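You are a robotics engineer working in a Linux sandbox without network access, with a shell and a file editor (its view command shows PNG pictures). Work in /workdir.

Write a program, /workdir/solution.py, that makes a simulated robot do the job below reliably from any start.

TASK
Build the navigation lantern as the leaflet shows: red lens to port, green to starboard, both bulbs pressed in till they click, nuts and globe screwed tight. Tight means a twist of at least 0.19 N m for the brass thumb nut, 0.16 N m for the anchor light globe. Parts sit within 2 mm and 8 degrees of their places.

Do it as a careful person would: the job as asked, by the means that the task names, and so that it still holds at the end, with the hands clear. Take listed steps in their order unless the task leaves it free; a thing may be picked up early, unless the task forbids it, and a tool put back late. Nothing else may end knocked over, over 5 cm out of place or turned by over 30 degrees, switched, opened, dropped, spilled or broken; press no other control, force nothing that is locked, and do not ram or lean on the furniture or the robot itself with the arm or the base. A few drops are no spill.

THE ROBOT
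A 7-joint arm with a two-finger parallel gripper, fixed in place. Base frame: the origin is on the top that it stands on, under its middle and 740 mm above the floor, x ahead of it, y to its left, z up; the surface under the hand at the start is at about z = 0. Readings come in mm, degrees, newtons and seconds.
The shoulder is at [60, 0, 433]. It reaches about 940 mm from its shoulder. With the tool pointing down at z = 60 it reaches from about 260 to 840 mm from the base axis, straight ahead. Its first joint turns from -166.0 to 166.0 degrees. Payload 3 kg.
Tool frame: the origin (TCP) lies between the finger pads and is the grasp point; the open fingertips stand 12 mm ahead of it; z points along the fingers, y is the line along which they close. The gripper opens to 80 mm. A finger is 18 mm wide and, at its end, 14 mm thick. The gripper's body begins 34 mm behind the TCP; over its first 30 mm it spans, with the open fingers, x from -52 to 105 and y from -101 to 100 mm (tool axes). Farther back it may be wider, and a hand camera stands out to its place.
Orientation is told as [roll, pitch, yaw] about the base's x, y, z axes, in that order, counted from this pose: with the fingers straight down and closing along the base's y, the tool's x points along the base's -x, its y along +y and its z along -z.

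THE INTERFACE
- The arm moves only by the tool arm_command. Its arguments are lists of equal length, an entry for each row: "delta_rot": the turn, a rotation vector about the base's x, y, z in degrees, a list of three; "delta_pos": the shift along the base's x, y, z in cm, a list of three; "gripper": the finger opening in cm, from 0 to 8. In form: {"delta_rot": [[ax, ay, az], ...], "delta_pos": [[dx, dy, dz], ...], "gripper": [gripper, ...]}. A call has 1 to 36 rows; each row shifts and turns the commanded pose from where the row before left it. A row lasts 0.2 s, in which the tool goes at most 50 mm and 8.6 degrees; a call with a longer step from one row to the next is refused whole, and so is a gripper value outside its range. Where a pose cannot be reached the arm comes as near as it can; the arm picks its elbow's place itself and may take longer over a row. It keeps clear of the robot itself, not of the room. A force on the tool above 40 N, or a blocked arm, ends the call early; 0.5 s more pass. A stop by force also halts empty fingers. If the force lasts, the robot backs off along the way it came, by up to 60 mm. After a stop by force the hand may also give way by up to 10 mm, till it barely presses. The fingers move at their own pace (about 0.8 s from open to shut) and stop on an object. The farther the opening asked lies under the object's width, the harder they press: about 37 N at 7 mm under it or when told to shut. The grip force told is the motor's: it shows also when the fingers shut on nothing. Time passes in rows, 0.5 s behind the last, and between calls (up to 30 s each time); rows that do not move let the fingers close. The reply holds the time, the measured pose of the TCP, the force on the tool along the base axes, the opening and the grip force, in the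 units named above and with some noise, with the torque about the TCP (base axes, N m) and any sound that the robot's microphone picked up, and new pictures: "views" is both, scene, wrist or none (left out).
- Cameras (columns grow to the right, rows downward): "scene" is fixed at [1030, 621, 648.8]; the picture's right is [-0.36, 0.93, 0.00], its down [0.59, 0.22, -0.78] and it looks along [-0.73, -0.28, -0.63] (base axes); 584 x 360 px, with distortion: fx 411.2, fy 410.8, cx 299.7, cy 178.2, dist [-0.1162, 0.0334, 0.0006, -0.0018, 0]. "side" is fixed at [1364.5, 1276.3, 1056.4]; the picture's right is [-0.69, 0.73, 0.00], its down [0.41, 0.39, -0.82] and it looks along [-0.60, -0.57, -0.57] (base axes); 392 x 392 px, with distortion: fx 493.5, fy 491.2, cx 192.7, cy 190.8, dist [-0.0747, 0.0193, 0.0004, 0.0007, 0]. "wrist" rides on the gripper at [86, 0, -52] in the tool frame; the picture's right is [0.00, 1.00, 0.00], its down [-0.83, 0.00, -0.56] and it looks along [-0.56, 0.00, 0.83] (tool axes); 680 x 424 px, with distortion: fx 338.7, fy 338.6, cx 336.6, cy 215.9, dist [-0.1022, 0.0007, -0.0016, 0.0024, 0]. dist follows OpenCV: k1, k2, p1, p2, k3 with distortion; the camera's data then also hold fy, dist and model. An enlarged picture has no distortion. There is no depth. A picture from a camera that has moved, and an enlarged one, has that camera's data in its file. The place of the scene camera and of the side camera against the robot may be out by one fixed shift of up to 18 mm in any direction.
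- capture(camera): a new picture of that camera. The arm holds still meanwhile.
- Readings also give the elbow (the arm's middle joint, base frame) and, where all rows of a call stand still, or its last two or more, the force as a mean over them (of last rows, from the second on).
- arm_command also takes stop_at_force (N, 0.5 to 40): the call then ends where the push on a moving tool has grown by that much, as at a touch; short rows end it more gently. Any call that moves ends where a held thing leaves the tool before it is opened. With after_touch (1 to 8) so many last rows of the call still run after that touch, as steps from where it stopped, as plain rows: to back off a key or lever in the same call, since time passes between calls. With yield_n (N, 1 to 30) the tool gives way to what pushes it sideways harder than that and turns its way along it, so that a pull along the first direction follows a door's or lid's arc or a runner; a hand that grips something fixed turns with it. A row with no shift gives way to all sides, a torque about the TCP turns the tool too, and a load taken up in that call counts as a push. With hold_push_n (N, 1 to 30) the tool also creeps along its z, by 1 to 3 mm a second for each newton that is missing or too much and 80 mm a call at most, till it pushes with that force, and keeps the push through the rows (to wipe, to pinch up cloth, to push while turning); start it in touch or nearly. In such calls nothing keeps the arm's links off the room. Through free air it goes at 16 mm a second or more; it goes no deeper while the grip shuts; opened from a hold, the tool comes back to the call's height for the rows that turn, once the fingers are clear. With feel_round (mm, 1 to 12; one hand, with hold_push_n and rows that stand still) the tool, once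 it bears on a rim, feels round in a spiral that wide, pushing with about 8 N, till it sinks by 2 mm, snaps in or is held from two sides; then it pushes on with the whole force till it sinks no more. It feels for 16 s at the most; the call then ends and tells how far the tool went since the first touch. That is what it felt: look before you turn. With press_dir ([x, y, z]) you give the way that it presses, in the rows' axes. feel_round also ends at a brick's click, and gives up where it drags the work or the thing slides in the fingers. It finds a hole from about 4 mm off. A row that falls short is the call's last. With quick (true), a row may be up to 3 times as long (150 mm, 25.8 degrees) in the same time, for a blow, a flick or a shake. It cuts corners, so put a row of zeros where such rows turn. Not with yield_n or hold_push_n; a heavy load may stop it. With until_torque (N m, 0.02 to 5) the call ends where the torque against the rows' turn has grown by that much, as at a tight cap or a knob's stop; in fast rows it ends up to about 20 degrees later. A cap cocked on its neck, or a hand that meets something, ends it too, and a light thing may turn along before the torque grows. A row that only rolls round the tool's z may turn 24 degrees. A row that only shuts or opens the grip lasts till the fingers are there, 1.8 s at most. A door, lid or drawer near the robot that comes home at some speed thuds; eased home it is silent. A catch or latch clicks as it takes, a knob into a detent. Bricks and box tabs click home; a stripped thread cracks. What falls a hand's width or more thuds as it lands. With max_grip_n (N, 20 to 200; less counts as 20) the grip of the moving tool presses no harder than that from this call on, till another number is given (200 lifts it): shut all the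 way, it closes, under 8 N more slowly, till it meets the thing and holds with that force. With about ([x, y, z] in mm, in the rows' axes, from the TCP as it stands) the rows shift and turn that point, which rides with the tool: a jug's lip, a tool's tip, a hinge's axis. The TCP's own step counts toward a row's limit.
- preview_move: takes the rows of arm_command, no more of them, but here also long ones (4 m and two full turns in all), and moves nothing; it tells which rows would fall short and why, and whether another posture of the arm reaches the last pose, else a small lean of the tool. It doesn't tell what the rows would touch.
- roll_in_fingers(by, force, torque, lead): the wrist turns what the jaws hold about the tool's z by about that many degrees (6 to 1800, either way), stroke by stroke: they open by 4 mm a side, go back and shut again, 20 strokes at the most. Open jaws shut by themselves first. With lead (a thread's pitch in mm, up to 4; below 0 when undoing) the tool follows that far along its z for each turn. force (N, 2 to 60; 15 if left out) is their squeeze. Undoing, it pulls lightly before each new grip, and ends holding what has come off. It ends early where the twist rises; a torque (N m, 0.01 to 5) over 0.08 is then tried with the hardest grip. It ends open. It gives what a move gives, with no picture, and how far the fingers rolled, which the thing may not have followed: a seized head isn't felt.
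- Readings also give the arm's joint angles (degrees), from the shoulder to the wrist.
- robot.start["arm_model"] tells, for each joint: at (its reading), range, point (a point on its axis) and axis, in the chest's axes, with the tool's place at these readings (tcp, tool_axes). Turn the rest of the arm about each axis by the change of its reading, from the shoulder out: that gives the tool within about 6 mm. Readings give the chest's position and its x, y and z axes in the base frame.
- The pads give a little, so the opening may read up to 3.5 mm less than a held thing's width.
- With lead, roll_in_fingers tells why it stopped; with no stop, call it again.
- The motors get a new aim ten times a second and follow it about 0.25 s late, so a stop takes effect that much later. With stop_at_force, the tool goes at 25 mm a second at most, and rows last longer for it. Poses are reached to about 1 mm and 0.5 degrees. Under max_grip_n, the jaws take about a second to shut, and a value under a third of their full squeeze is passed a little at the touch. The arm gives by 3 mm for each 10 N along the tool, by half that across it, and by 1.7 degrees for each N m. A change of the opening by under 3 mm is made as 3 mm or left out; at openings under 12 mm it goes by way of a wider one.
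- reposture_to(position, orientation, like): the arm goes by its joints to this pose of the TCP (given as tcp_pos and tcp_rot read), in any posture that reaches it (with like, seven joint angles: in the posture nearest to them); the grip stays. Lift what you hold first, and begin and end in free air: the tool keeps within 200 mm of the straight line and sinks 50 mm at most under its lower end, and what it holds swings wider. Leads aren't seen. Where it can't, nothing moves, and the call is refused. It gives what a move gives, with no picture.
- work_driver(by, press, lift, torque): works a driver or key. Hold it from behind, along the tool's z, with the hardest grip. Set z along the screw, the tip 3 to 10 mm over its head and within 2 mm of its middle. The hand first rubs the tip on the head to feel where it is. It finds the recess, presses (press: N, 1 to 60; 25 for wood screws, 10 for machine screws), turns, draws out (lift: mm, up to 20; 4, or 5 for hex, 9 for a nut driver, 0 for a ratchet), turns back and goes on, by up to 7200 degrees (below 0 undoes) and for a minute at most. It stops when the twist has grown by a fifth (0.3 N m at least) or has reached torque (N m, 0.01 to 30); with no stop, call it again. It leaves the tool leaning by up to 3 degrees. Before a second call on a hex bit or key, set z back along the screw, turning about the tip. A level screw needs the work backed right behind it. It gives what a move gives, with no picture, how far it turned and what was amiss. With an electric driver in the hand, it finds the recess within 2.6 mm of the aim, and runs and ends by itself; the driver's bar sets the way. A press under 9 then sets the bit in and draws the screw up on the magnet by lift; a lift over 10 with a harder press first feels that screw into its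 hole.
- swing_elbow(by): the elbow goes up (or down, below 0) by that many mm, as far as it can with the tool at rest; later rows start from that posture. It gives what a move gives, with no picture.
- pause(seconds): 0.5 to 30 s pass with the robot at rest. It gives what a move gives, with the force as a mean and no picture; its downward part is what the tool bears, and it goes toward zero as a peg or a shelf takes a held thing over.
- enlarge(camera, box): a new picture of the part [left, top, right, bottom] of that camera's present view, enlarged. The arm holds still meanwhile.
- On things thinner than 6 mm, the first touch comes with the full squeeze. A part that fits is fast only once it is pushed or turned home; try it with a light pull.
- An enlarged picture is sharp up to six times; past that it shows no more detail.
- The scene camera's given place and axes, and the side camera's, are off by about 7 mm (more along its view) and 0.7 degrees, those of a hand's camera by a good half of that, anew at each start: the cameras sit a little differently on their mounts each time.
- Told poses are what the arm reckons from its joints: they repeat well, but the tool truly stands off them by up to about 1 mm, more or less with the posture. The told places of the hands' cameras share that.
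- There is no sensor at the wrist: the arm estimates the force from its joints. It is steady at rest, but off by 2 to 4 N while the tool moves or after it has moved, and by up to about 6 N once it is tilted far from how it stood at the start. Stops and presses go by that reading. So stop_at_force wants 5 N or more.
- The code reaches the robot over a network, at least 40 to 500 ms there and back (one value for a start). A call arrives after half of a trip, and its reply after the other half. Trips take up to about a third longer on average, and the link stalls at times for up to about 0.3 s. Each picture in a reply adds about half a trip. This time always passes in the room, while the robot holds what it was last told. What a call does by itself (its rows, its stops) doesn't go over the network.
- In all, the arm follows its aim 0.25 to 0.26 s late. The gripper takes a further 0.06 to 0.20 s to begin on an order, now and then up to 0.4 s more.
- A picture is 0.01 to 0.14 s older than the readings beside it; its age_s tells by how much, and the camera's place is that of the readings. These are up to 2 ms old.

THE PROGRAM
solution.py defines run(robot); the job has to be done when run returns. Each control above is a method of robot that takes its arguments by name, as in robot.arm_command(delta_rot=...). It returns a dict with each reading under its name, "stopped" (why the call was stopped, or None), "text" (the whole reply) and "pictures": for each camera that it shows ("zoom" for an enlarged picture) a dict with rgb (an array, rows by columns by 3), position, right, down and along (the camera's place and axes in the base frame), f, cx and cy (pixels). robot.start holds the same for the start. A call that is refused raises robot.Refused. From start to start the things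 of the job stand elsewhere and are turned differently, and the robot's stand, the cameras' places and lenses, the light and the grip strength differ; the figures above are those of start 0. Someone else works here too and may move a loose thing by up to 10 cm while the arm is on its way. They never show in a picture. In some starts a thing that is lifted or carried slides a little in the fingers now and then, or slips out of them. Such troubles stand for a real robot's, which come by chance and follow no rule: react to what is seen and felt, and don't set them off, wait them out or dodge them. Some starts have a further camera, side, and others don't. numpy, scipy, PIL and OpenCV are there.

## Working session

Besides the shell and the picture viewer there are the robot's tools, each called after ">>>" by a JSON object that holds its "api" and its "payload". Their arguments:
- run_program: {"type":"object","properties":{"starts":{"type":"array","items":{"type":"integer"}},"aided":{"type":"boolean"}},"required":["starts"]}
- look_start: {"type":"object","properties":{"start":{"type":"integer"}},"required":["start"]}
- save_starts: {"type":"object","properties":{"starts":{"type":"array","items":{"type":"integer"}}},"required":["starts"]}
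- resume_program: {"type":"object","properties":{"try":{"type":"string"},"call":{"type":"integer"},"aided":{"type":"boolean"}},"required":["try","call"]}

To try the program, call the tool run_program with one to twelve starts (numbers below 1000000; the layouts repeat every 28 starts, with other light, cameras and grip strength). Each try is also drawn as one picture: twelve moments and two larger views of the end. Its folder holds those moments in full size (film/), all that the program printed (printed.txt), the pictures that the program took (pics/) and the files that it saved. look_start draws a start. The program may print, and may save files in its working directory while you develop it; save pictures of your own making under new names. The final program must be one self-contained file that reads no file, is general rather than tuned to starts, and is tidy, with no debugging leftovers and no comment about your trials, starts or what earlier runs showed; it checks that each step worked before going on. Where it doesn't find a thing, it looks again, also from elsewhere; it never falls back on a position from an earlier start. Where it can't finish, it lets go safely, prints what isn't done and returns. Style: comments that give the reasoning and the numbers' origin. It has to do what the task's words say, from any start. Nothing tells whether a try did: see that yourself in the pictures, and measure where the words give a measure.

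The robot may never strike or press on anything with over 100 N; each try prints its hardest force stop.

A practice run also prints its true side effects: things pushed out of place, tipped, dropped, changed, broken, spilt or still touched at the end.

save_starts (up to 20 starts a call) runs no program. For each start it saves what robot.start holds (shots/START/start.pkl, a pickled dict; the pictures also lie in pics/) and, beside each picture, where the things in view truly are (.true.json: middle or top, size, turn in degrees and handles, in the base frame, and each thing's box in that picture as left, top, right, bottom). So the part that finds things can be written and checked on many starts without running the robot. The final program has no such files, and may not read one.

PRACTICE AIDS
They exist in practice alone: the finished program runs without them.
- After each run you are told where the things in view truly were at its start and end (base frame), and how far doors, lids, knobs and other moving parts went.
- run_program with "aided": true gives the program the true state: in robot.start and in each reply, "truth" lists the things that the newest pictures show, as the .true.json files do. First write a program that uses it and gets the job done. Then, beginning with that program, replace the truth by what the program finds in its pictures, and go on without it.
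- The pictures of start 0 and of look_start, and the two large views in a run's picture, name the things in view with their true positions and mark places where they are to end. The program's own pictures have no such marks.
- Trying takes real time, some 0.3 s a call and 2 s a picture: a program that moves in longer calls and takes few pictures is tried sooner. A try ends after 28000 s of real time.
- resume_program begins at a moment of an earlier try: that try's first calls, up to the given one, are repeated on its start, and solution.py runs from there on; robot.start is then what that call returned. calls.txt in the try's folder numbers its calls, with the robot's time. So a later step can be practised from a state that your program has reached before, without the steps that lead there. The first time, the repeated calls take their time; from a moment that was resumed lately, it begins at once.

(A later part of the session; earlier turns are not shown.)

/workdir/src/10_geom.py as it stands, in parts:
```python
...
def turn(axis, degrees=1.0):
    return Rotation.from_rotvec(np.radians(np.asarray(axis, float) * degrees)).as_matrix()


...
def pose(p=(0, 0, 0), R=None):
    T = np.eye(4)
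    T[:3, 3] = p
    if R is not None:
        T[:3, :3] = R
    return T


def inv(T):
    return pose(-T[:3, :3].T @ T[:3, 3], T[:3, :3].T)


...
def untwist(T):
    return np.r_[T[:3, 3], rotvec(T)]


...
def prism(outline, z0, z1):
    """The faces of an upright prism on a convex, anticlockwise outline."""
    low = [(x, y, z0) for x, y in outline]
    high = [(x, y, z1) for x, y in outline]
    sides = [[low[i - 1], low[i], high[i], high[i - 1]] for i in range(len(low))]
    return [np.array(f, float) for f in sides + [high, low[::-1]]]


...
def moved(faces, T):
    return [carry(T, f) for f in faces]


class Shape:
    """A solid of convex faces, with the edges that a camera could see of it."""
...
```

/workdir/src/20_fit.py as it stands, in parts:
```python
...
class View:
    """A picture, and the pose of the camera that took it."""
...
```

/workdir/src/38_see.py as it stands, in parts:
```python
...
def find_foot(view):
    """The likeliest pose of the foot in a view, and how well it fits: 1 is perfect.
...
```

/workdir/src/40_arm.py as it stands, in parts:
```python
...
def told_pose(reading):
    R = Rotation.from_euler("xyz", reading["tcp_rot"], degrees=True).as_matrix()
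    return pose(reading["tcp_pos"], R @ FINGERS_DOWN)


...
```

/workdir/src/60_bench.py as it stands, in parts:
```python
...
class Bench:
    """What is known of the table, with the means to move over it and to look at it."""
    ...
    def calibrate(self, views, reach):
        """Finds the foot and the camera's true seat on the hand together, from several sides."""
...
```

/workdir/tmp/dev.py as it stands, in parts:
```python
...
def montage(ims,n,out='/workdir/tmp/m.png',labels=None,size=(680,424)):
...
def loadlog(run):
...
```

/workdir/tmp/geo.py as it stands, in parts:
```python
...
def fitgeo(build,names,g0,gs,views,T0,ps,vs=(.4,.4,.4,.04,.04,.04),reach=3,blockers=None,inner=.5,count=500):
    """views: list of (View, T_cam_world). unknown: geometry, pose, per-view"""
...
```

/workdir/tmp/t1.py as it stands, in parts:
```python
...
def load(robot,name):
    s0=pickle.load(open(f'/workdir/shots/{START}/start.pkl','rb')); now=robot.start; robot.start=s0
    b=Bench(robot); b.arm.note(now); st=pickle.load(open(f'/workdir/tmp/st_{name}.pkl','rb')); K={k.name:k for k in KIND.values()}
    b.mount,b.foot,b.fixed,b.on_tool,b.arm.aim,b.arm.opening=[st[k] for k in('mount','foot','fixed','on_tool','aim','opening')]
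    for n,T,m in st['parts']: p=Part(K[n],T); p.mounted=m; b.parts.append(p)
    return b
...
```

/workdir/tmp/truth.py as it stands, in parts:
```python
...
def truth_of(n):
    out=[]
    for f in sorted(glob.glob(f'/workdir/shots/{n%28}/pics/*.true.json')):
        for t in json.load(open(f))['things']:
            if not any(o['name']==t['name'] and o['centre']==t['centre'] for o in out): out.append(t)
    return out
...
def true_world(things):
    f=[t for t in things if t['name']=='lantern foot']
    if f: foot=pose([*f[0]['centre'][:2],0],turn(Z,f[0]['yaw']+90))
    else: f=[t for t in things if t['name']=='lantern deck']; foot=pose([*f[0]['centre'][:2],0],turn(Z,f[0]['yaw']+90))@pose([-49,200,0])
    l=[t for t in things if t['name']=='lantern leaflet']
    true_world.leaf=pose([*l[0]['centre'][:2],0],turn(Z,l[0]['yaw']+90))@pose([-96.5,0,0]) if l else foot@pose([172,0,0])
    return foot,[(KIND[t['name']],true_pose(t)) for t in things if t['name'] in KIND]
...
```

View /workdir/tmp/m.png

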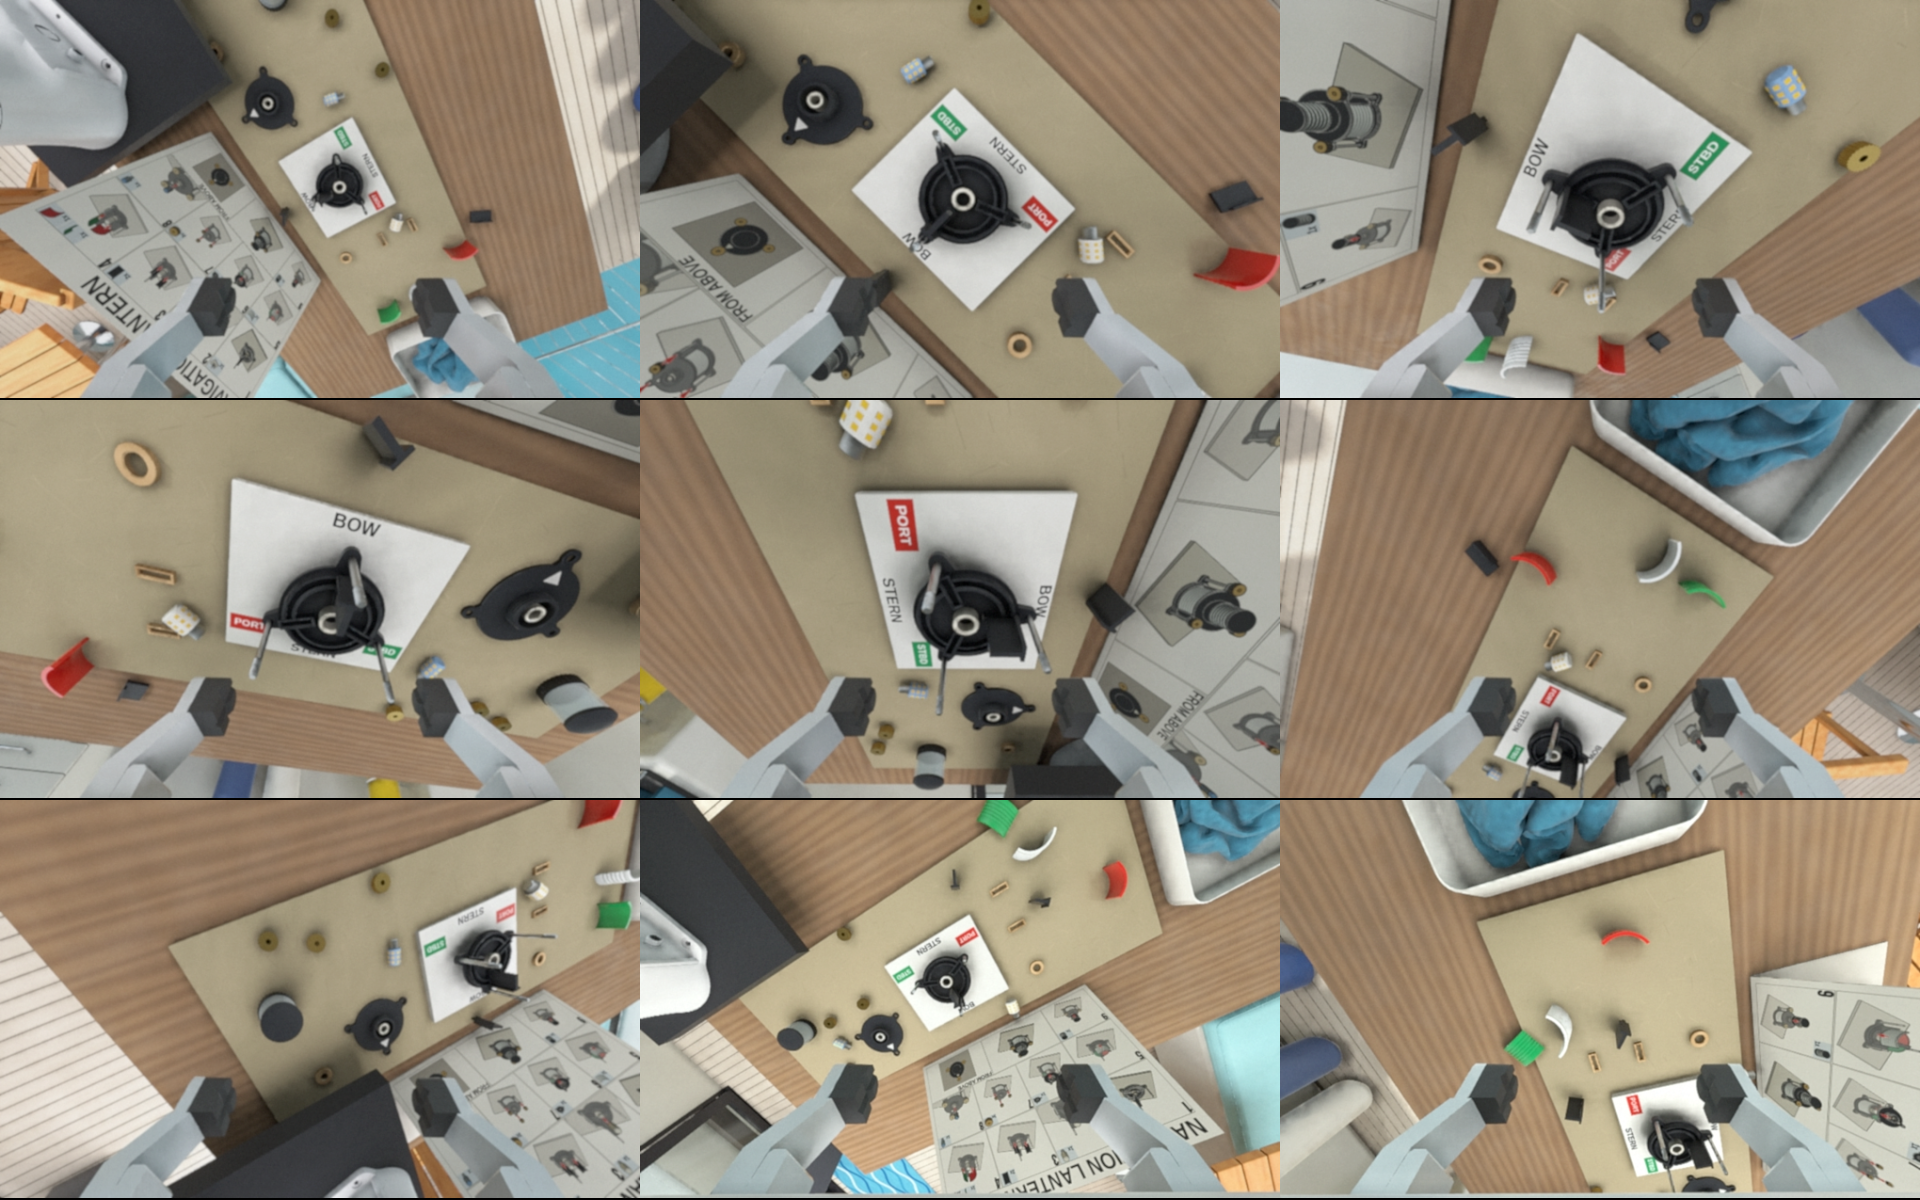

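>>> {"api": "run_program", "payload": {"starts": [28,30,31,33,41,42,43,46,47,49]}}

```text
start 28: the program ran to its end; ended at 24 s after 14 calls; force stops 0; side effects: none; picture: runs/022_start28/film.png
truly, at the start (base frame, mm): light screen middle [323.0, 419.0, 32.0], turned 44.0 degrees; light screen middle [545.0, 281.0, 32.0], turned -17.0 degrees; red side lens middle [690.0, 367.0, 32.0], turned 104.0 degrees; white stern lens middle [700.0, 300.0, 32.0], turned -71.0 degrees; green side lens middle [500.0, 441.0, 32.0], turned -69.0 degrees; lantern deck middle [195.0, 231.0, 18.0], turned 180.0 degrees; large lantern bulb middle [426.0, 162.0, 21.0], turned 0.0 degrees; small lantern bulb middle [236.0, 324.0, 18.0], turned -94.0 degrees; brass thumb nut middle [166.0, 343.0, 17.0], turned 10.0 degrees; brass thumb nut middle [261.0, 379.0, 17.0], turned -147.0 degrees; brass thumb nut middle [92.0, 408.0, 17.0], turned 131.0 degrees; anchor light globe middle [13.0, 364.0, 37.0], turned -106.0 degrees
truly, at the end (base frame, mm): light screen middle [323.0, 419.0, 32.0], turned 44.0 degrees; light screen middle [545.0, 281.0, 32.0], turned -17.0 degrees; red side lens middle [690.0, 367.0, 32.0], turned 104.0 degrees; white stern lens middle [700.0, 300.0, 32.0], turned -71.0 degrees; green side lens middle [500.0, 441.0, 32.0], turned -69.0 degrees; lantern deck middle [195.0, 231.0, 18.0], turned 180.0 degrees; large lantern bulb middle [426.0, 162.0, 21.0], turned 0.0 degrees; small lantern bulb middle [236.0, 324.0, 18.0], turned -94.0 degrees; brass thumb nut middle [166.0, 343.0, 17.0], turned 10.0 degrees; brass thumb nut middle [261.0, 379.0, 17.0], turned -147.0 degrees; brass thumb nut middle [92.0, 408.0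, 17.0], turned 131.0 degrees; anchor light globe middle [13.0, 364.0, 37.0], turned -106.0 degrees; lantern foot middle [395.0, 280.0, 58.0], turned 180.0 degrees; lantern kit board middle [395.0, 305.0, 9.0], turned 180.0 degrees
0.85 0.88 1.00 0.97 [ 6.23  2.22 -4.31  0.3  -0.25  0.46] [394.44 280.27  -0.79 -89.96]

start 30: the program ran to its end; ended at 26 s after 14 calls; force stops 0; side effects: none; picture: runs/022_start30/film.png
truly, at the start (base frame, mm): light screen middle [176.0, 348.0, 32.0], turned -92.0 degrees; light screen middle [387.0, 597.0, 32.0], turned -33.0 degrees; red side lens middle [258.0, 760.0, 32.0], turned -130.0 degrees; white stern lens middle [148.0, 730.0, 32.0], turned 26.0 degrees; green side lens middle [169.0, 451.0, 32.0], turned 78.0 degrees; lantern deck middle [369.0, 195.0, 18.0], turned -90.0 degrees; large lantern bulb middle [443.0, 512.0, 21.0], turned 155.0 degrees; small lantern bulb middle [395.0, 75.0, 28.0], turned -90.0 degrees; brass thumb nut middle [170.0, 83.0, 17.0], turned -172.0 degrees; brass thumb nut middle [270.0, 203.0, 17.0], turned -85.0 degrees; brass thumb nut middle [278.0, 138.0, 17.0], turned -173.0 degrees; anchor light globe middle [289.0, 33.0, 37.0], turned 134.0 degrees
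truly, at the end (base frame, mm): light screen middle [176.0, 348.0, 32.0], turned -92.0 degrees; light screen middle [387.0, 597.0, 32.0], turned -33.0 degrees; red side lens middle [258.0, 760.0, 32.0], turned -130.0 degrees; white stern lens middle [148.0, 730.0, 32.0], turned 26.0 degrees; green side lens middle [169.0, 451.0, 32.0], turned 78.0 degrees; lantern deck middle [369.0, 195.0, 18.0], turned -90.0 degrees; large lantern bulb middle [443.0, 512.0, 21.0], turned 155.0 degrees; small lantern bulb middle [395.0, 75.0, 28.0], turned -90.0 degrees; brass thumb nut middle [170.0, 83.0, 17.0], turned -172.0 degrees; brass thumb nut middle [270.0, 203.0, 17.0], turned -85.0 degrees; brass thumb nut middle [278.0, 138.0, 17.0], turned -173.0 degrees; anchor light globe middle [289.0, 33.0, 37.0], turned 134.0 degrees; lantern foot middle [320.0, 395.0, 58.0], turned -90.0 degrees; lantern kit board middle [295.0, 395.0, 9.0], turned -90.0 degrees; lantern leaflet middle [585.0, 380.0, 133.0], turned -89.0 degrees
0.87 0.94 1.00 0.98 [ 4.04  3.18 -2.67 -0.38 -0.28 -0.35] [320.03 395.66   0.39  -0.14]

start 31: the program ran to its end; ended at 31 s after 14 calls; force stops 0; side effects: none; picture: runs/022_start31/film.png
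truly, at the start (base frame, mm): light screen middle [184.0, -152.0, 32.0], turned 62.0 degrees; light screen middle [452.0, -96.0, 32.0], turned -72.0 degrees; red side lens middle [164.0, 102.0, 32.0], turned -122.0 degrees; white stern lens middle [318.0, 170.0, 32.0], turned -59.0 degrees; green side lens middle [188.0, -70.0, 32.0], turned -144.0 degrees; lantern deck middle [369.0, -405.0, 18.0], turned -90.0 degrees; large lantern bulb middle [307.0, 19.0, 21.0], turned 56.0 degrees; small lantern bulb middle [275.0, -359.0, 18.0], turned 65.0 degrees; brass thumb nut middle [180.0, -377.0, 17.0], turned 178.0 degrees; brass thumb nut middle [164.0, -505.0, 17.0], turned 111.0 degrees; brass thumb nut middle [210.0, -471.0, 17.0], turned -90.0 degrees; anchor light globe middle [277.0, -521.0, 37.0], turned -173.0 degrees; lantern leaflet middle [593.0, -238.0, 133.0], turned -90.0 degrees; lantern foot middle [320.0, -205.0, 58.0], turned -90.0 degrees; lantern kit board middle [295.0, -205.0, 9.0], turned -90.0 degrees
truly, at the end (base frame, mm): light screen middle [184.0, -152.0, 32.0], turned 62.0 degrees; light screen middle [452.0, -96.0, 32.0], turned -72.0 degrees; red side lens middle [164.0, 102.0, 32.0], turned -122.0 degrees; white stern lens middle [318.0, 170.0, 32.0], turned -59.0 degrees; green side lens middle [188.0, -70.0, 32.0], turned -144.0 degrees; lantern deck middle [369.0, -405.0, 18.0], turned -90.0 degrees; large lantern bulb middle [307.0, 19.0, 21.0], turned 56.0 degrees; small lantern bulb middle [275.0, -359.0, 18.0], turned 65.0 degrees; brass thumb nut middle [180.0, -377.0, 17.0], turned 178.0 degrees; brass thumb nut middle [164.0, -505.0, 17.0], turned 111.0 degrees; brass thumb nut middle [210.0, -471.0, 17.0], turned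 -90.0 degrees; anchor light globe middle [277.0, -521.0, 37.0], turned -173.0 degrees; lantern foot middle [320.0, -205.0, 58.0], turned -90.0 degrees; lantern kit board middle [295.0, -205.0, 9.0], turned -90.0 degrees; lantern leaflet middle [593.0, -238.0, 133.0], turned -90.0 degrees
0.87 0.88 1.00 1.00 [-0.9  -1.22  3.66 -0.47  0.36  0.45] [ 320.25 -204.06   -1.17   -0.43]

start 33: the program ran to its end; ended at 24 s after 14 calls; force stops 0; side effects: none; picture: runs/022_start33/film.png
truly, at the start (base frame, mm): light screen middle [54.0, 543.0, 23.0], turned 34.0 degrees; light screen middle [438.0, 409.0, 32.0], turned -167.0 degrees; red side lens middle [147.0, 669.0, 32.0], turned -143.0 degrees; white stern lens middle [245.0, 661.0, 32.0], turned -109.0 degrees; green side lens middle [382.0, 725.0, 32.0], turned 111.0 degrees; lantern deck middle [369.0, 195.0, 18.0], turned -90.0 degrees; large lantern bulb middle [296.0, 607.0, 21.0], turned -78.0 degrees; small lantern bulb middle [171.0, 155.0, 18.0], turned 60.0 degrees; brass thumb nut middle [164.0, 283.0, 17.0], turned -107.0 degrees; brass thumb nut middle [249.0, 233.0, 17.0], turned -176.0 degrees; brass thumb nut middle [305.0, 39.0, 17.0], turned -19.0 degrees; anchor light globe middle [231.0, 50.0, 37.0], turned -1.0 degrees
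truly, at the end (base frame, mm): light screen middle [54.0, 543.0, 23.0], turned 34.0 degrees; light screen middle [438.0, 409.0, 32.0], turned -167.0 degrees; red side lens middle [147.0, 669.0, 32.0], turned -143.0 degrees; white stern lens middle [245.0, 661.0, 32.0], turned -109.0 degrees; green side lens middle [382.0, 725.0, 32.0], turned 111.0 degrees; lantern deck middle [369.0, 195.0, 18.0], turned -90.0 degrees; large lantern bulb middle [296.0, 607.0, 21.0], turned -78.0 degrees; small lantern bulb middle [171.0, 155.0, 18.0], turned 60.0 degrees; brass thumb nut middle [164.0, 283.0, 17.0], turned -107.0 degrees; brass thumb nut middle [249.0, 233.0, 17.0], turned -176.0 degrees; brass thumb nut middle [305.0, 39.0, 17.0], turned -19.0 degrees; anchor light globe middle [231.0, 50.0, 37.0], turned -1.0 degrees; lantern foot middle [320.0, 395.0, 58.0], turned -90.0 degrees; lantern kit board middle [295.0, 395.0, 9.0], turned -90.0 degrees; lantern leaflet middle [577.0, 363.0, 133.0], turned -91.0 degrees
0.92 0.91 1.00 0.98 [ 2.19 -2.2   2.34 -0.32  0.33 -0.11] [319.76 394.91  -1.06   0.52]

start 41: the program ran to its end; ended at 25 s after 14 calls; force stops 0; side effects: none; picture: runs/022_start41/film.png
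truly, at the start (base frame, mm): light screen middle [739.0, 230.0, 32.0], turned -46.0 degrees; light screen middle [559.0, 196.0, 32.0], turned -94.0 degrees; red side lens middle [631.0, 320.0, 32.0], turned -90.0 degrees; white stern lens middle [614.0, 428.0, 32.0], turned -28.0 degrees; green side lens middle [715.0, 198.0, 32.0], turned -132.0 degrees; lantern deck middle [398.0, -123.0, 18.0], turned -135.0 degrees; large lantern bulb middle [586.0, 157.0, 21.0], turned 32.0 degrees; small lantern bulb middle [332.0, -226.0, 28.0], turned -135.0 degrees; brass thumb nut middle [180.0, -59.0, 17.0], turned -153.0 degrees; brass thumb nut middle [284.0, 49.0, 17.0], turned 78.0 degrees; brass thumb nut middle [262.0, -52.0, 17.0], turned -170.0 degrees; anchor light globe middle [228.0, -149.0, 37.0], turned 28.0 degrees; lantern leaflet middle [667.0, -152.0, 133.0], turned -135.0 degrees; lantern foot middle [506.0, 53.0, 58.0], turned -135.0 degrees; lantern kit board middle [488.0, 71.0, 9.0], turned -135.0 degrees
truly, at the end (base frame, mm): light screen middle [739.0, 230.0, 32.0], turned -46.0 degrees; light screen middle [559.0, 196.0, 32.0], turned -94.0 degrees; red side lens middle [631.0, 320.0, 32.0], turned -90.0 degrees; white stern lens middle [614.0, 428.0, 32.0], turned -28.0 degrees; green side lens middle [715.0, 198.0, 32.0], turned -132.0 degrees; lantern deck middle [398.0, -123.0, 18.0], turned -135.0 degrees; large lantern bulb middle [586.0, 157.0, 21.0], turned 32.0 degrees; small lantern bulb middle [332.0, -226.0, 28.0], turned -135.0 degrees; brass thumb nut middle [180.0, -59.0, 17.0], turned -153.0 degrees; brass thumb nut middle [284.0, 49.0, 17.0], turned 78.0 degrees; brass thumb nut middle [262.0, -52.0, 17.0], turned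 -170.0 degrees; anchor light globe middle [228.0, -149.0, 37.0], turned 28.0 degrees; lantern foot middle [506.0, 53.0, 58.0], turned -135.0 degrees; lantern kit board middle [488.0, 71.0, 9.0], turned -135.0 degrees; lantern leaflet middle [667.0, -152.0, 133.0], turned -135.0 degrees
0.80 0.89 1.00 0.99 [-5.91  7.45 -2.69  0.24  0.92 -2.23] [505.66  53.87   0.04 -43.28]

start 42: the program ran to its end; ended at 23 s after 14 calls; force stops 0; side effects: none; picture: runs/022_start42/film.png
truly, at the start (base frame, mm): light screen middle [483.0, 431.0, 32.0], turned -141.0 degrees; light screen middle [550.0, 187.0, 32.0], turned 154.0 degrees; red side lens middle [673.0, 451.0, 32.0], turned -11.0 degrees; white stern lens middle [733.0, 415.0, 32.0], turned 64.0 degrees; green side lens middle [625.0, 206.0, 32.0], turned 55.0 degrees; lantern deck middle [195.0, 231.0, 18.0], turned 180.0 degrees; large lantern bulb middle [408.0, 168.0, 21.0], turned 33.0 degrees; small lantern bulb middle [218.0, 336.0, 18.0], turned -153.0 degrees; brass thumb nut middle [237.0, 458.0, 17.0], turned -67.0 degrees; brass thumb nut middle [292.0, 412.0, 17.0], turned 99.0 degrees; brass thumb nut middle [88.0, 360.0, 17.0], turned -70.0 degrees; anchor light globe middle [9.0, 403.0, 37.0], turned 102.0 degrees; lantern foot middle [395.0, 280.0, 58.0], turned 180.0 degrees; lantern kit board middle [395.0, 305.0, 9.0], turned 180.0 degrees; lantern leaflet middle [453.0, 9.0, 133.0], turned 178.0 degrees
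truly, at the end (base frame, mm): light screen middle [483.0, 431.0, 32.0], turned -141.0 degrees; light screen middle [550.0, 187.0, 32.0], turned 154.0 degrees; red side lens middle [673.0, 451.0, 32.0], turned -11.0 degrees; white stern lens middle [733.0, 415.0, 32.0], turned 64.0 degrees; green side lens middle [625.0, 206.0, 32.0], turned 55.0 degrees; lantern deck middle [195.0, 231.0, 18.0], turned 180.0 degrees; large lantern bulb middle [408.0, 168.0, 21.0], turned 33.0 degrees; small lantern bulb middle [218.0, 336.0, 18.0], turned -153.0 degrees; brass thumb nut middle [237.0, 458.0, 17.0], turned -67.0 degrees; brass thumb nut middle [292.0, 412.0, 17.0], turned 99.0 degrees; brass thumb nut middle [88.0, 360.0, 17.0], turned -70.0 degrees; anchor light globe middle [9.0, 403.0, 37.0], turned 102.0 degrees; lantern foot middle [395.0, 280.0, 58.0], turned 180.0 degrees; lantern kit board middle [395.0, 305.0, 9.0], turned 180.0 degrees
0.90 0.92 1.00 0.97 [ 1.38  2.63  5.4   0.16  0.7  -0.24] [395.21 280.73  -0.1  -89.31]

start 43: the program ran to its end; ended at 29 s after 14 calls; force stops 0; side effects: none; picture: runs/022_start43/film.png
truly, at the start (base frame, mm): light screen middle [415.0, 432.0, 32.0], turned 140.0 degrees; light screen middle [569.0, 256.0, 32.0], turned -24.0 degrees; red side lens middle [661.0, 484.0, 23.0], turned -104.0 degrees; white stern lens middle [706.0, 294.0, 32.0], turned -106.0 degrees; green side lens middle [621.0, 243.0, 32.0], turned -16.0 degrees; lantern deck middle [195.0, 231.0, 18.0], turned -180.0 degrees; large lantern bulb middle [473.0, 147.0, 21.0], turned -14.0 degrees; small lantern bulb middle [246.0, 454.0, 18.0], turned 67.0 degrees; brass thumb nut middle [198.0, 323.0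, 17.0], turned -25.0 degrees; brass thumb nut middle [254.0, 319.0, 17.0], turned 48.0 degrees; brass thumb nut middle [39.0, 293.0, 17.0], turned -57.0 degrees; anchor light globe middle [70.0, 357.0, 37.0], turned 76.0 degrees; lantern leaflet middle [389.0, 15.0, 133.0], turned 179.0 degrees
truly, at the end (base frame, mm): light screen middle [415.0, 432.0, 32.0], turned 140.0 degrees; light screen middle [569.0, 256.0, 32.0], turned -24.0 degrees; red side lens middle [661.0, 484.0, 23.0], turned -104.0 degrees; white stern lens middle [706.0, 294.0, 32.0], turned -106.0 degrees; green side lens middle [621.0, 243.0, 32.0], turned -16.0 degrees; lantern deck middle [195.0, 231.0, 18.0], turned -180.0 degrees; large lantern bulb middle [473.0, 147.0, 21.0], turned -14.0 degrees; small lantern bulb middle [246.0, 454.0, 18.0], turned 67.0 degrees; brass thumb nut middle [198.0, 323.0, 17.0], turned -25.0 degrees; brass thumb nut middle [254.0, 319.0, 17.0], turned 48.0 degrees; brass thumb nut middle [39.0, 293.0, 17.0], turned -57.0 degrees; anchor light globe middle [70.0, 357.0, 37.0], turned 76.0 degrees; lantern foot middle [395.0, 280.0, 58.0], turned -180.0 degrees; lantern kit board middle [395.0, 305.0, 9.0], turned 180.0 degrees
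0.86 0.86 1.00 0.97 [  0.22  -2.4  -10.95  -0.69   0.25   0.45] [395.21 280.19  -1.08 -90.16]

start 46: the program ran to its end; ended at 28 s after 14 calls; force stops 0; side effects: none; picture: runs/022_start46/film.png
truly, at the start (base frame, mm): light screen middle [198.0, 511.0, 32.0], turned -13.0 degrees; light screen middle [257.0, 547.0, 32.0], turned 86.0 degrees; red side lens middle [96.0, 736.0, 8.0], turned 45.0 degrees; white stern lens middle [309.0, 722.0, 32.0], turned 101.0 degrees; green side lens middle [406.0, 657.0, 32.0], turned 116.0 degrees; lantern deck middle [369.0, 195.0, 18.0], turned -90.0 degrees; large lantern bulb middle [446.0, 522.0, 21.0], turned -72.0 degrees; small lantern bulb middle [284.0, 183.0, 18.0], turned -56.0 degrees; brass thumb nut middle [158.0, 222.0, 17.0], turned -57.0 degrees; brass thumb nut middle [262.0, 232.0, 17.0], turned 149.0 degrees; brass thumb nut middle [210.0, 129.0, 17.0], turned -90.0 degrees; anchor light globe middle [305.0, 78.0, 37.0], turned -67.0 degrees; lantern leaflet middle [591.0, 337.0, 133.0], turned -87.0 degrees; lantern foot middle [320.0, 395.0, 58.0], turned -90.0 degrees; lantern kit board middle [295.0, 395.0, 9.0], turned -90.0 degrees
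truly, at the end (base frame, mm): light screen middle [198.0, 511.0, 32.0], turned -13.0 degrees; light screen middle [257.0, 547.0, 32.0], turned 86.0 degrees; red side lens middle [96.0, 736.0, 8.0], turned 45.0 degrees; white stern lens middle [309.0, 722.0, 32.0], turned 101.0 degrees; green side lens middle [406.0, 657.0, 32.0], turned 116.0 degrees; lantern deck middle [369.0, 195.0, 18.0], turned -90.0 degrees; large lantern bulb middle [446.0, 522.0, 21.0], turned -72.0 degrees; small lantern bulb middle [284.0, 183.0, 18.0], turned -56.0 degrees; brass thumb nut middle [158.0, 222.0, 17.0], turned -57.0 degrees; brass thumb nut middle [262.0, 232.0, 17.0], turned 149.0 degrees; brass thumb nut middle [210.0, 129.0, 17.0], turned -90.0 degrees; anchor light globe middle [305.0, 78.0, 37.0], turned -67.0 degrees; lantern foot middle [320.0, 395.0, 58.0], turned -90.0 degrees; lantern kit board middle [295.0, 395.0, 9.0], turned -90.0 degrees; lantern leaflet middle [591.0, 337.0, 133.0], turned -87.0 degrees
0.89 0.91 1.00 0.99 [ 0.99  2.21 11.73 -0.04 -0.27  0.16] [319.8  394.69  -1.58  -0.53]

start 47: the program ran to its end; ended at 27 s after 15 calls; force stops 0; side effects: none; picture: runs/022_start47/film.png
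truly, at the start (base frame, mm): light screen middle [767.0, -394.0, 32.0], turned -57.0 degrees; light screen middle [446.0, -446.0, 32.0], turned -73.0 degrees; red side lens middle [727.0, -304.0, 32.0], turned 178.0 degrees; white stern lens middle [740.0, -223.0, 32.0], turned -32.0 degrees; green side lens middle [592.0, -158.0, 32.0], turned -68.0 degrees; lantern deck middle [195.0, -369.0, 18.0], turned 180.0 degrees; large lantern bulb middle [511.0, -458.0, 21.0], turned -175.0 degrees; small lantern bulb middle [187.0, -263.0, 18.0], turned -112.0 degrees; brass thumb nut middle [256.0, -264.0, 17.0], turned -18.0 degrees; brass thumb nut middle [231.0, -142.0, 17.0], turned 77.0 degrees; brass thumb nut middle [139.0, -240.0, 17.0], turned -128.0 degrees; anchor light globe middle [16.0, -207.0, 37.0], turned -16.0 degrees; lantern foot middle [395.0, -320.0, 58.0], turned 180.0 degrees; lantern kit board middle [395.0, -295.0, 9.0], turned 180.0 degrees; lantern leaflet middle [377.0, -598.0, 133.0], turned 178.0 degrees
truly, at the end (base frame, mm): light screen middle [767.0, -394.0, 32.0], turned -57.0 degrees; light screen middle [446.0, -446.0, 32.0], turned -73.0 degrees; red side lens middle [727.0, -304.0, 32.0], turned 178.0 degrees; white stern lens middle [740.0, -223.0, 32.0], turned -32.0 degrees; green side lens middle [592.0, -158.0, 32.0], turned -68.0 degrees; lantern deck middle [195.0, -369.0, 18.0], turned 180.0 degrees; large lantern bulb middle [511.0, -458.0, 21.0], turned -175.0 degrees; small lantern bulb middle [187.0, -263.0, 18.0], turned -112.0 degrees; brass thumb nut middle [256.0, -264.0, 17.0], turned -18.0 degrees; brass thumb nut middle [231.0, -142.0, 17.0], turned 77.0 degrees; brass thumb nut middle [139.0, -240.0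, 17.0], turned -128.0 degrees; anchor light globe middle [16.0, -207.0, 37.0], turned -16.0 degrees; lantern foot middle [395.0, -320.0, 58.0], turned 180.0 degrees; lantern kit board middle [395.0, -295.0, 9.0], turned 180.0 degrees; lantern leaflet middle [377.0, -598.0, 133.0], turned 178.0 degrees
0.90 0.90 1.00 0.99 [ 0.79  3.95 -2.79 -0.15 -0.22  0.03] [ 393.71 -320.38   -0.69  -90.06]

start 49: the program ran to its end; ended at 26 s after 14 calls; force stops 0; side effects: none; picture: runs/022_start49/film.png
truly, at the start (base frame, mm): light screen middle [144.0, 569.0, 32.0], turned 139.0 degrees; light screen middle [436.0, 436.0, 32.0], turned -60.0 degrees; red side lens middle [265.0, 651.0, 32.0], turned 129.0 degrees; white stern lens middle [304.0, 707.0, 32.0], turned -104.0 degrees; green side lens middle [392.0, 696.0, 32.0], turned -42.0 degrees; lantern deck middle [369.0, 195.0, 18.0], turned -90.0 degrees; large lantern bulb middle [326.0, 566.0, 21.0], turned -137.0 degrees; small lantern bulb middle [197.0, 180.0, 18.0], turned -13.0 degrees; brass thumb nut middle [219.0, 225.0, 17.0], turned -150.0 degrees; brass thumb nut middle [275.0, 212.0, 17.0], turned 75.0 degrees; brass thumb nut middle [242.0, 1.0, 17.0], turned 63.0 degrees; anchor light globe middle [202.0, 62.0, 37.0], turned 176.0 degrees; lantern foot middle [320.0, 395.0, 58.0], turned -90.0 degrees; lantern kit board middle [295.0, 395.0, 9.0], turned -90.0 degrees
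truly, at the end (base frame, mm): light screen middle [144.0, 569.0, 32.0], turned 139.0 degrees; light screen middle [436.0, 436.0, 32.0], turned -60.0 degrees; red side lens middle [265.0, 651.0, 32.0], turned 129.0 degrees; white stern lens middle [304.0, 707.0, 32.0], turned -104.0 degrees; green side lens middle [392.0, 696.0, 32.0], turned -42.0 degrees; lantern deck middle [369.0, 195.0, 18.0], turned -90.0 degrees; large lantern bulb middle [326.0, 566.0, 21.0], turned -137.0 degrees; small lantern bulb middle [197.0, 180.0, 18.0], turned -13.0 degrees; brass thumb nut middle [219.0, 225.0, 17.0], turned -150.0 degrees; brass thumb nut middle [275.0, 212.0, 17.0], turned 75.0 degrees; brass thumb nut middle [242.0, 1.0, 17.0], turned 63.0 degrees; anchor light globe middle [202.0, 62.0, 37.0], turned 176.0 degrees; lantern foot middle [320.0, 395.0, 58.0], turned -90.0 degrees; lantern kit board middle [295.0, 395.0, 9.0], turned -90.0 degrees; lantern leaflet middle [586.0, 359.0, 133.0], turned -93.0 degrees
0.86 0.93 1.00 0.99 [-1.79  0.31  0.26  0.04  0.53 -0.21] [320.22 395.05  -0.99  -0.13]
```

```bash
cd /workdir
cat > tmp/sv.py <<'E'
exec(open('/workdir/tmp/dev.py').read()); exec(open('/workdir/tmp/truth.py').read())
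import os
SV=sorted(glob.glob('/workdir/runs/02[12]_start*'),key=lambda r:int(r.split('start')[1])%28)
class R_: pass
def survey(run,cal='cal2.pkl'):
    L=loadlog(run); r=R_(); r.start=L[0][2]; b=Bench(r); n=int(run.split('start')[1])
    b.mount,b.foot=pickle.load(open(run+'/'+(cal if os.path.exists(run+'/'+cal) else 'cal.pkl'),'rb')); V=[]
    for e in L:
        if e[0]=='enlarge': v=View(e[2]['pictures']['zoom'],tool,w); v.camera=v.told@b.mount; V.append(v)
        elif e[2] and 'width' in e[2]: w=e[2]['width']; tool=told_pose(e[2])
    return n,b,V
E
cat > tmp/cal1.py <<'E'
exec(open('/workdir/tmp/sv.py').read())
for run in SV:
    n,b,V=survey(run,'cal.pkl'); F,_=true_world(truth_of(n)); e0=untwist(inv(F)@b.foot)[[0,1,2,5]]; m0=untwist(b.mount)
    t=time.time(); s=b.calibrate(V,8); print(n,e0,m0,'->','%.2f'%s,untwist(inv(F)@b.foot)[[0,1,2,5]],untwist(b.mount),'%.1fs'%(time.time()-t))
    pickle.dump((b.mount,b.foot),open(run+'/cal2.pkl','wb'))
E
python tmp/cal1.py
```

```text
28 [-0.27 -0.56 -0.79  0.04] [ 6.23  2.22 -4.31  0.3  -0.25  0.46] -> 0.99 [-0.22 -0.53 -0.7   0.11] [ 6.01  2.01 -4.47  0.25 -0.21  0.41] 0.7s
30 [ 0.03  0.66  0.39 -0.14] [ 4.04  3.18 -2.67 -0.38 -0.28 -0.35] -> 1.00 [-0.03  0.77  0.29  0.01] [ 3.92  3.79 -2.48 -0.22 -0.24 -0.47] 0.6s
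31 [ 0.25  0.94 -1.17 -0.43] [-0.9  -1.22  3.66 -0.47  0.36  0.45] -> 1.00 [ 0.29  0.93 -0.93  0.06] [-1.12 -0.65  3.41 -0.36  0.43 -0.06] 0.6s
33 [-0.24 -0.09 -1.06  0.52] [ 2.19 -2.2   2.34 -0.32  0.33 -0.11] -> 0.99 [-0.34 -0.15 -1.08 -0.02] [ 4.44 -1.6   2.56 -0.19 -0.19  0.33] 0.7s
7 [ 1.32  1.29  0.02 -0.22] [-3.39  0.14 -2.35 -0.13  0.09  0.43] -> 0.99 [ 1.34  1.47 -0.61  0.04] [-3.73 -0.95 -1.64 -0.32  0.19  0.21] 0.6s
9 [-0.25 -0.04 -1.17  0.75] [-0.38 -0.6  -2.08  0.48  0.13 -0.72] -> 0.98 [-0.01 -0.13 -0.51  0.05] [ 0.98 -0.93 -2.56  0.39 -0.2  -0.12] 0.7s
41 [0.07 1.19 0.04 1.72] [-5.91  7.45 -2.69  0.24  0.92 -2.23] -> 0.91 [ 0.07  1.23 -0.44  1.18] [-5.15  4.89 -2.19 -0.3   0.71 -1.75] 0.6s
42 [-0.73  0.21 -0.1   0.69] [ 1.38  2.63  5.4   0.16  0.7  -0.24] -> 0.99 [-0.57  0.03 -0.08  0.11] [2.77 2.59 5.25 0.17 0.35 0.26] 0.8s
43 [-0.19  0.21 -1.08 -0.16] [  0.22  -2.4  -10.95  -0.69   0.25   0.45] -> 0.98 [-0.18  0.19 -0.87  0.06] [ -0.04  -1.93 -11.12  -0.61   0.32   0.24] 0.8s
16 [-0.56  0.93 -0.66  0.06] [-5.52 -1.21 -4.82 -0.13  0.62  0.01] -> 0.99 [-0.51  0.88 -0.48  0.12] [-5.4  -0.94 -5.01 -0.09  0.59 -0.08] 0.7s
46 [-0.2  -0.31 -1.58 -0.53] [ 0.99  2.21 11.73 -0.04 -0.27  0.16] -> 0.99 [-0.34 -0.34 -1.53 -0.08] [ 0.46  2.03 11.66 -0.09 -0.11 -0.26] 0.8s
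47 [ 0.38 -1.29 -0.69 -0.06] [ 0.79  3.95 -2.79 -0.15 -0.22  0.03] -> 1.00 [ 0.39 -1.41 -0.81 -0.02] [ 1.3   3.56 -2.58 -0.22 -0.34 -0.06] 0.8s
49 [ 0.22  0.05 -0.99 -0.13] [-1.79  0.31  0.26  0.04  0.53 -0.21] -> 1.00 [ 0.12 -0.08 -0.76 -0.06] [-0.92  1.04  0.01  0.19  0.35 -0.34] 0.8s
26 [ 1.07  0.26 -0.99  0.09] [-2.59  3.4  -0.53 -0.14  0.72 -0.23] -> 0.99 [ 1.05  0.15 -0.57  0.02] [-2.04  4.33 -1.03  0.02  0.59 -0.19] 0.7s
```

```bash
cd /workdir && cat > tmp/cal1.py <<'E'
exec(open('/workdir/tmp/sv.py').read())
for run in SV:
    n,b,V=survey(run,'cal.pkl'); F,_=true_world(truth_of(n)); b.mount=pose()
    for v in V: v.camera=v.told
    sc,b.foot=find_foot(V[0]); s0=b.calibrate(V[:1],14); e0=untwist(inv(F)@b.foot)[[0,1,2,5]]; out=[]
    for k in (2,3,4,5,7):
        s=b.calibrate(V[:k],10); out.append(round(s,2))
    print(n,e0,'->',np.array(out),untwist(inv(F)@b.foot)[[0,1,2,5]],untwist(b.mount))
    pickle.dump((b.mount,b.foot),open(run+'/cal2.pkl','wb'))
E
python tmp/cal1.py
cat > tmp/leaf1.py <<'E'
exec(open('/workdir/tmp/sv.py').read()); exec(open('/workdir/tmp/geo.py').read().split('\n',1)[1])
def build(w,top,lean,z0): return [Shape(moved(prism([(0,z0),(.1,z0),(.1+lean*.01*top,top),(lean*.01*top,top)],-w,w),pose(R=turn(X,90))))]
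for run in [SV[i] for i in (2,5,10)]:
    n,b,V=survey(run); true_world(truth_of(n))
    ims=fitgeo(build,'w top lean z0',[210,265,51,0],[1,5,5,2],[(v,inv(v.camera)) for v in V],true_world.leaf,[4,2,.5,.05,.05,.5],reach=10); print(untwist(true_world.leaf))
montage([ims[0],ims[1],ims[5],ims[6]],2)
E
python tmp/leaf1.py
```

```text
28 [ 0.71 -3.39 -0.03  0.54] -> [1.   1.   0.98 0.98 0.99] [-0.22 -0.53 -0.69  0.11] [ 6.01  2.02 -4.47  0.25 -0.2   0.41]
30 [-6.18 -1.33 -0.02 -0.28] -> [1.   1.   1.   0.99 1.  ] [-0.02  0.76  0.29  0.02] [ 3.92  3.75 -2.48 -0.23 -0.24 -0.48]
31 [-3.89  2.11  0.02 -0.1 ] -> [1. 1. 1. 1. 1.] [ 0.3   0.93 -0.9   0.06] [-1.11 -0.65  3.38 -0.36  0.43 -0.06]
33 [-3.53 -3.76  0.01  0.4 ] -> [1.   0.99 0.99 0.99 0.99] [-0.34 -0.15 -1.05 -0.02] [ 4.43 -1.58  2.54 -0.19 -0.18  0.33]
7 [ 3.89  2.37 -0.01  0.25] -> [1.   0.99 0.99 0.99 0.99] [ 1.35  1.46 -0.62  0.04] [-3.73 -0.99 -1.63 -0.33  0.19  0.21]
9 [ 1.    4.7  -0.   -0.03] -> [1.   0.99 1.   0.97 0.98] [-0.01 -0.11 -0.53  0.05] [ 0.97 -0.9  -2.53  0.39 -0.2  -0.12]
41 [-2.07 -1.07 -0.02 -0.9 ] -> [1.   1.   1.   0.98 0.91] [0.23 1.71 0.02 0.06] [-4.42  5.41 -2.14 -0.22  0.53 -0.66]
42 [-1.97 -3.34  0.04  0.25] -> [1.   1.   0.99 0.99 0.99] [-0.57  0.03 -0.09  0.12] [2.77 2.59 5.26 0.17 0.35 0.26]
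43 [ 0.67  5.1  -0.07  0.21] -> [1.   1.   1.   0.98 0.98] [-0.18  0.19 -0.88  0.06] [ -0.05  -1.94 -11.11  -0.61   0.32   0.24]
16 [ 2.53  4.67 -0.03 -0.13] -> [1.   1.   0.99 0.99 0.99] [-0.51  0.88 -0.48  0.12] [-5.41 -0.93 -5.01 -0.09  0.6  -0.08]
46 [-2.68 -4.92  0.07 -0.3 ] -> [1.   1.   1.   0.99 0.99] [-0.33 -0.34 -1.53 -0.08] [ 0.45  2.02 11.67 -0.09 -0.11 -0.26]
47 [ 4.22 -0.72 -0.02  0.15] -> [1. 1. 1. 1. 1.] [ 0.4  -1.41 -0.84 -0.02] [ 1.29  3.49 -2.55 -0.23 -0.34 -0.05]
49 [-3.07 -1.38 -0.01 -0.42] -> [1.   1.   1.   1.   0.99] [ 0.12 -0.08 -0.74 -0.05] [-0.93  1.04  0.    0.19  0.35 -0.34]
26 [-2.35  0.56 -0.01 -0.34] -> [1.   1.   1.   0.99 0.99] [ 1.06  0.16 -0.54  0.03] [-2.06  4.35 -1.04  0.02  0.6  -0.2 ]
w=211.17(0.23), top=255.73(0.63), lean=56.99(0.28), z0=1.60(0.60) | pose [ 496.51 -236.65   -0.01   -0.04    0.     -0.29] support [0.89, 1.0, 0.94, 0.89, 0.95, 1.0, 1.0]
[ 496.5 -238.     0.     0.     0.     0. ]
w=210.57(0.21), top=258.84(0.64), lean=57.10(0.29), z0=4.73(0.60) | pose [387.49 112.5    0.22   0.04  -0.04 -88.45] support [0.85, 0.9, 1.0, 1.0, 0.51, 0.53, 0.93]
[388.32 111.49   0.     0.     0.   -89.  ]
w=210.61(0.22), top=257.53(0.65), lean=57.45(0.31), z0=3.52(0.61) | pose [494.13 331.34   0.13   0.     0.     2.99] support [0.86, 1.0, 0.96, 0.66, 1.0, 0.87, 1.0]
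[494.63 331.95   0.     0.     0.     3.  ]
```

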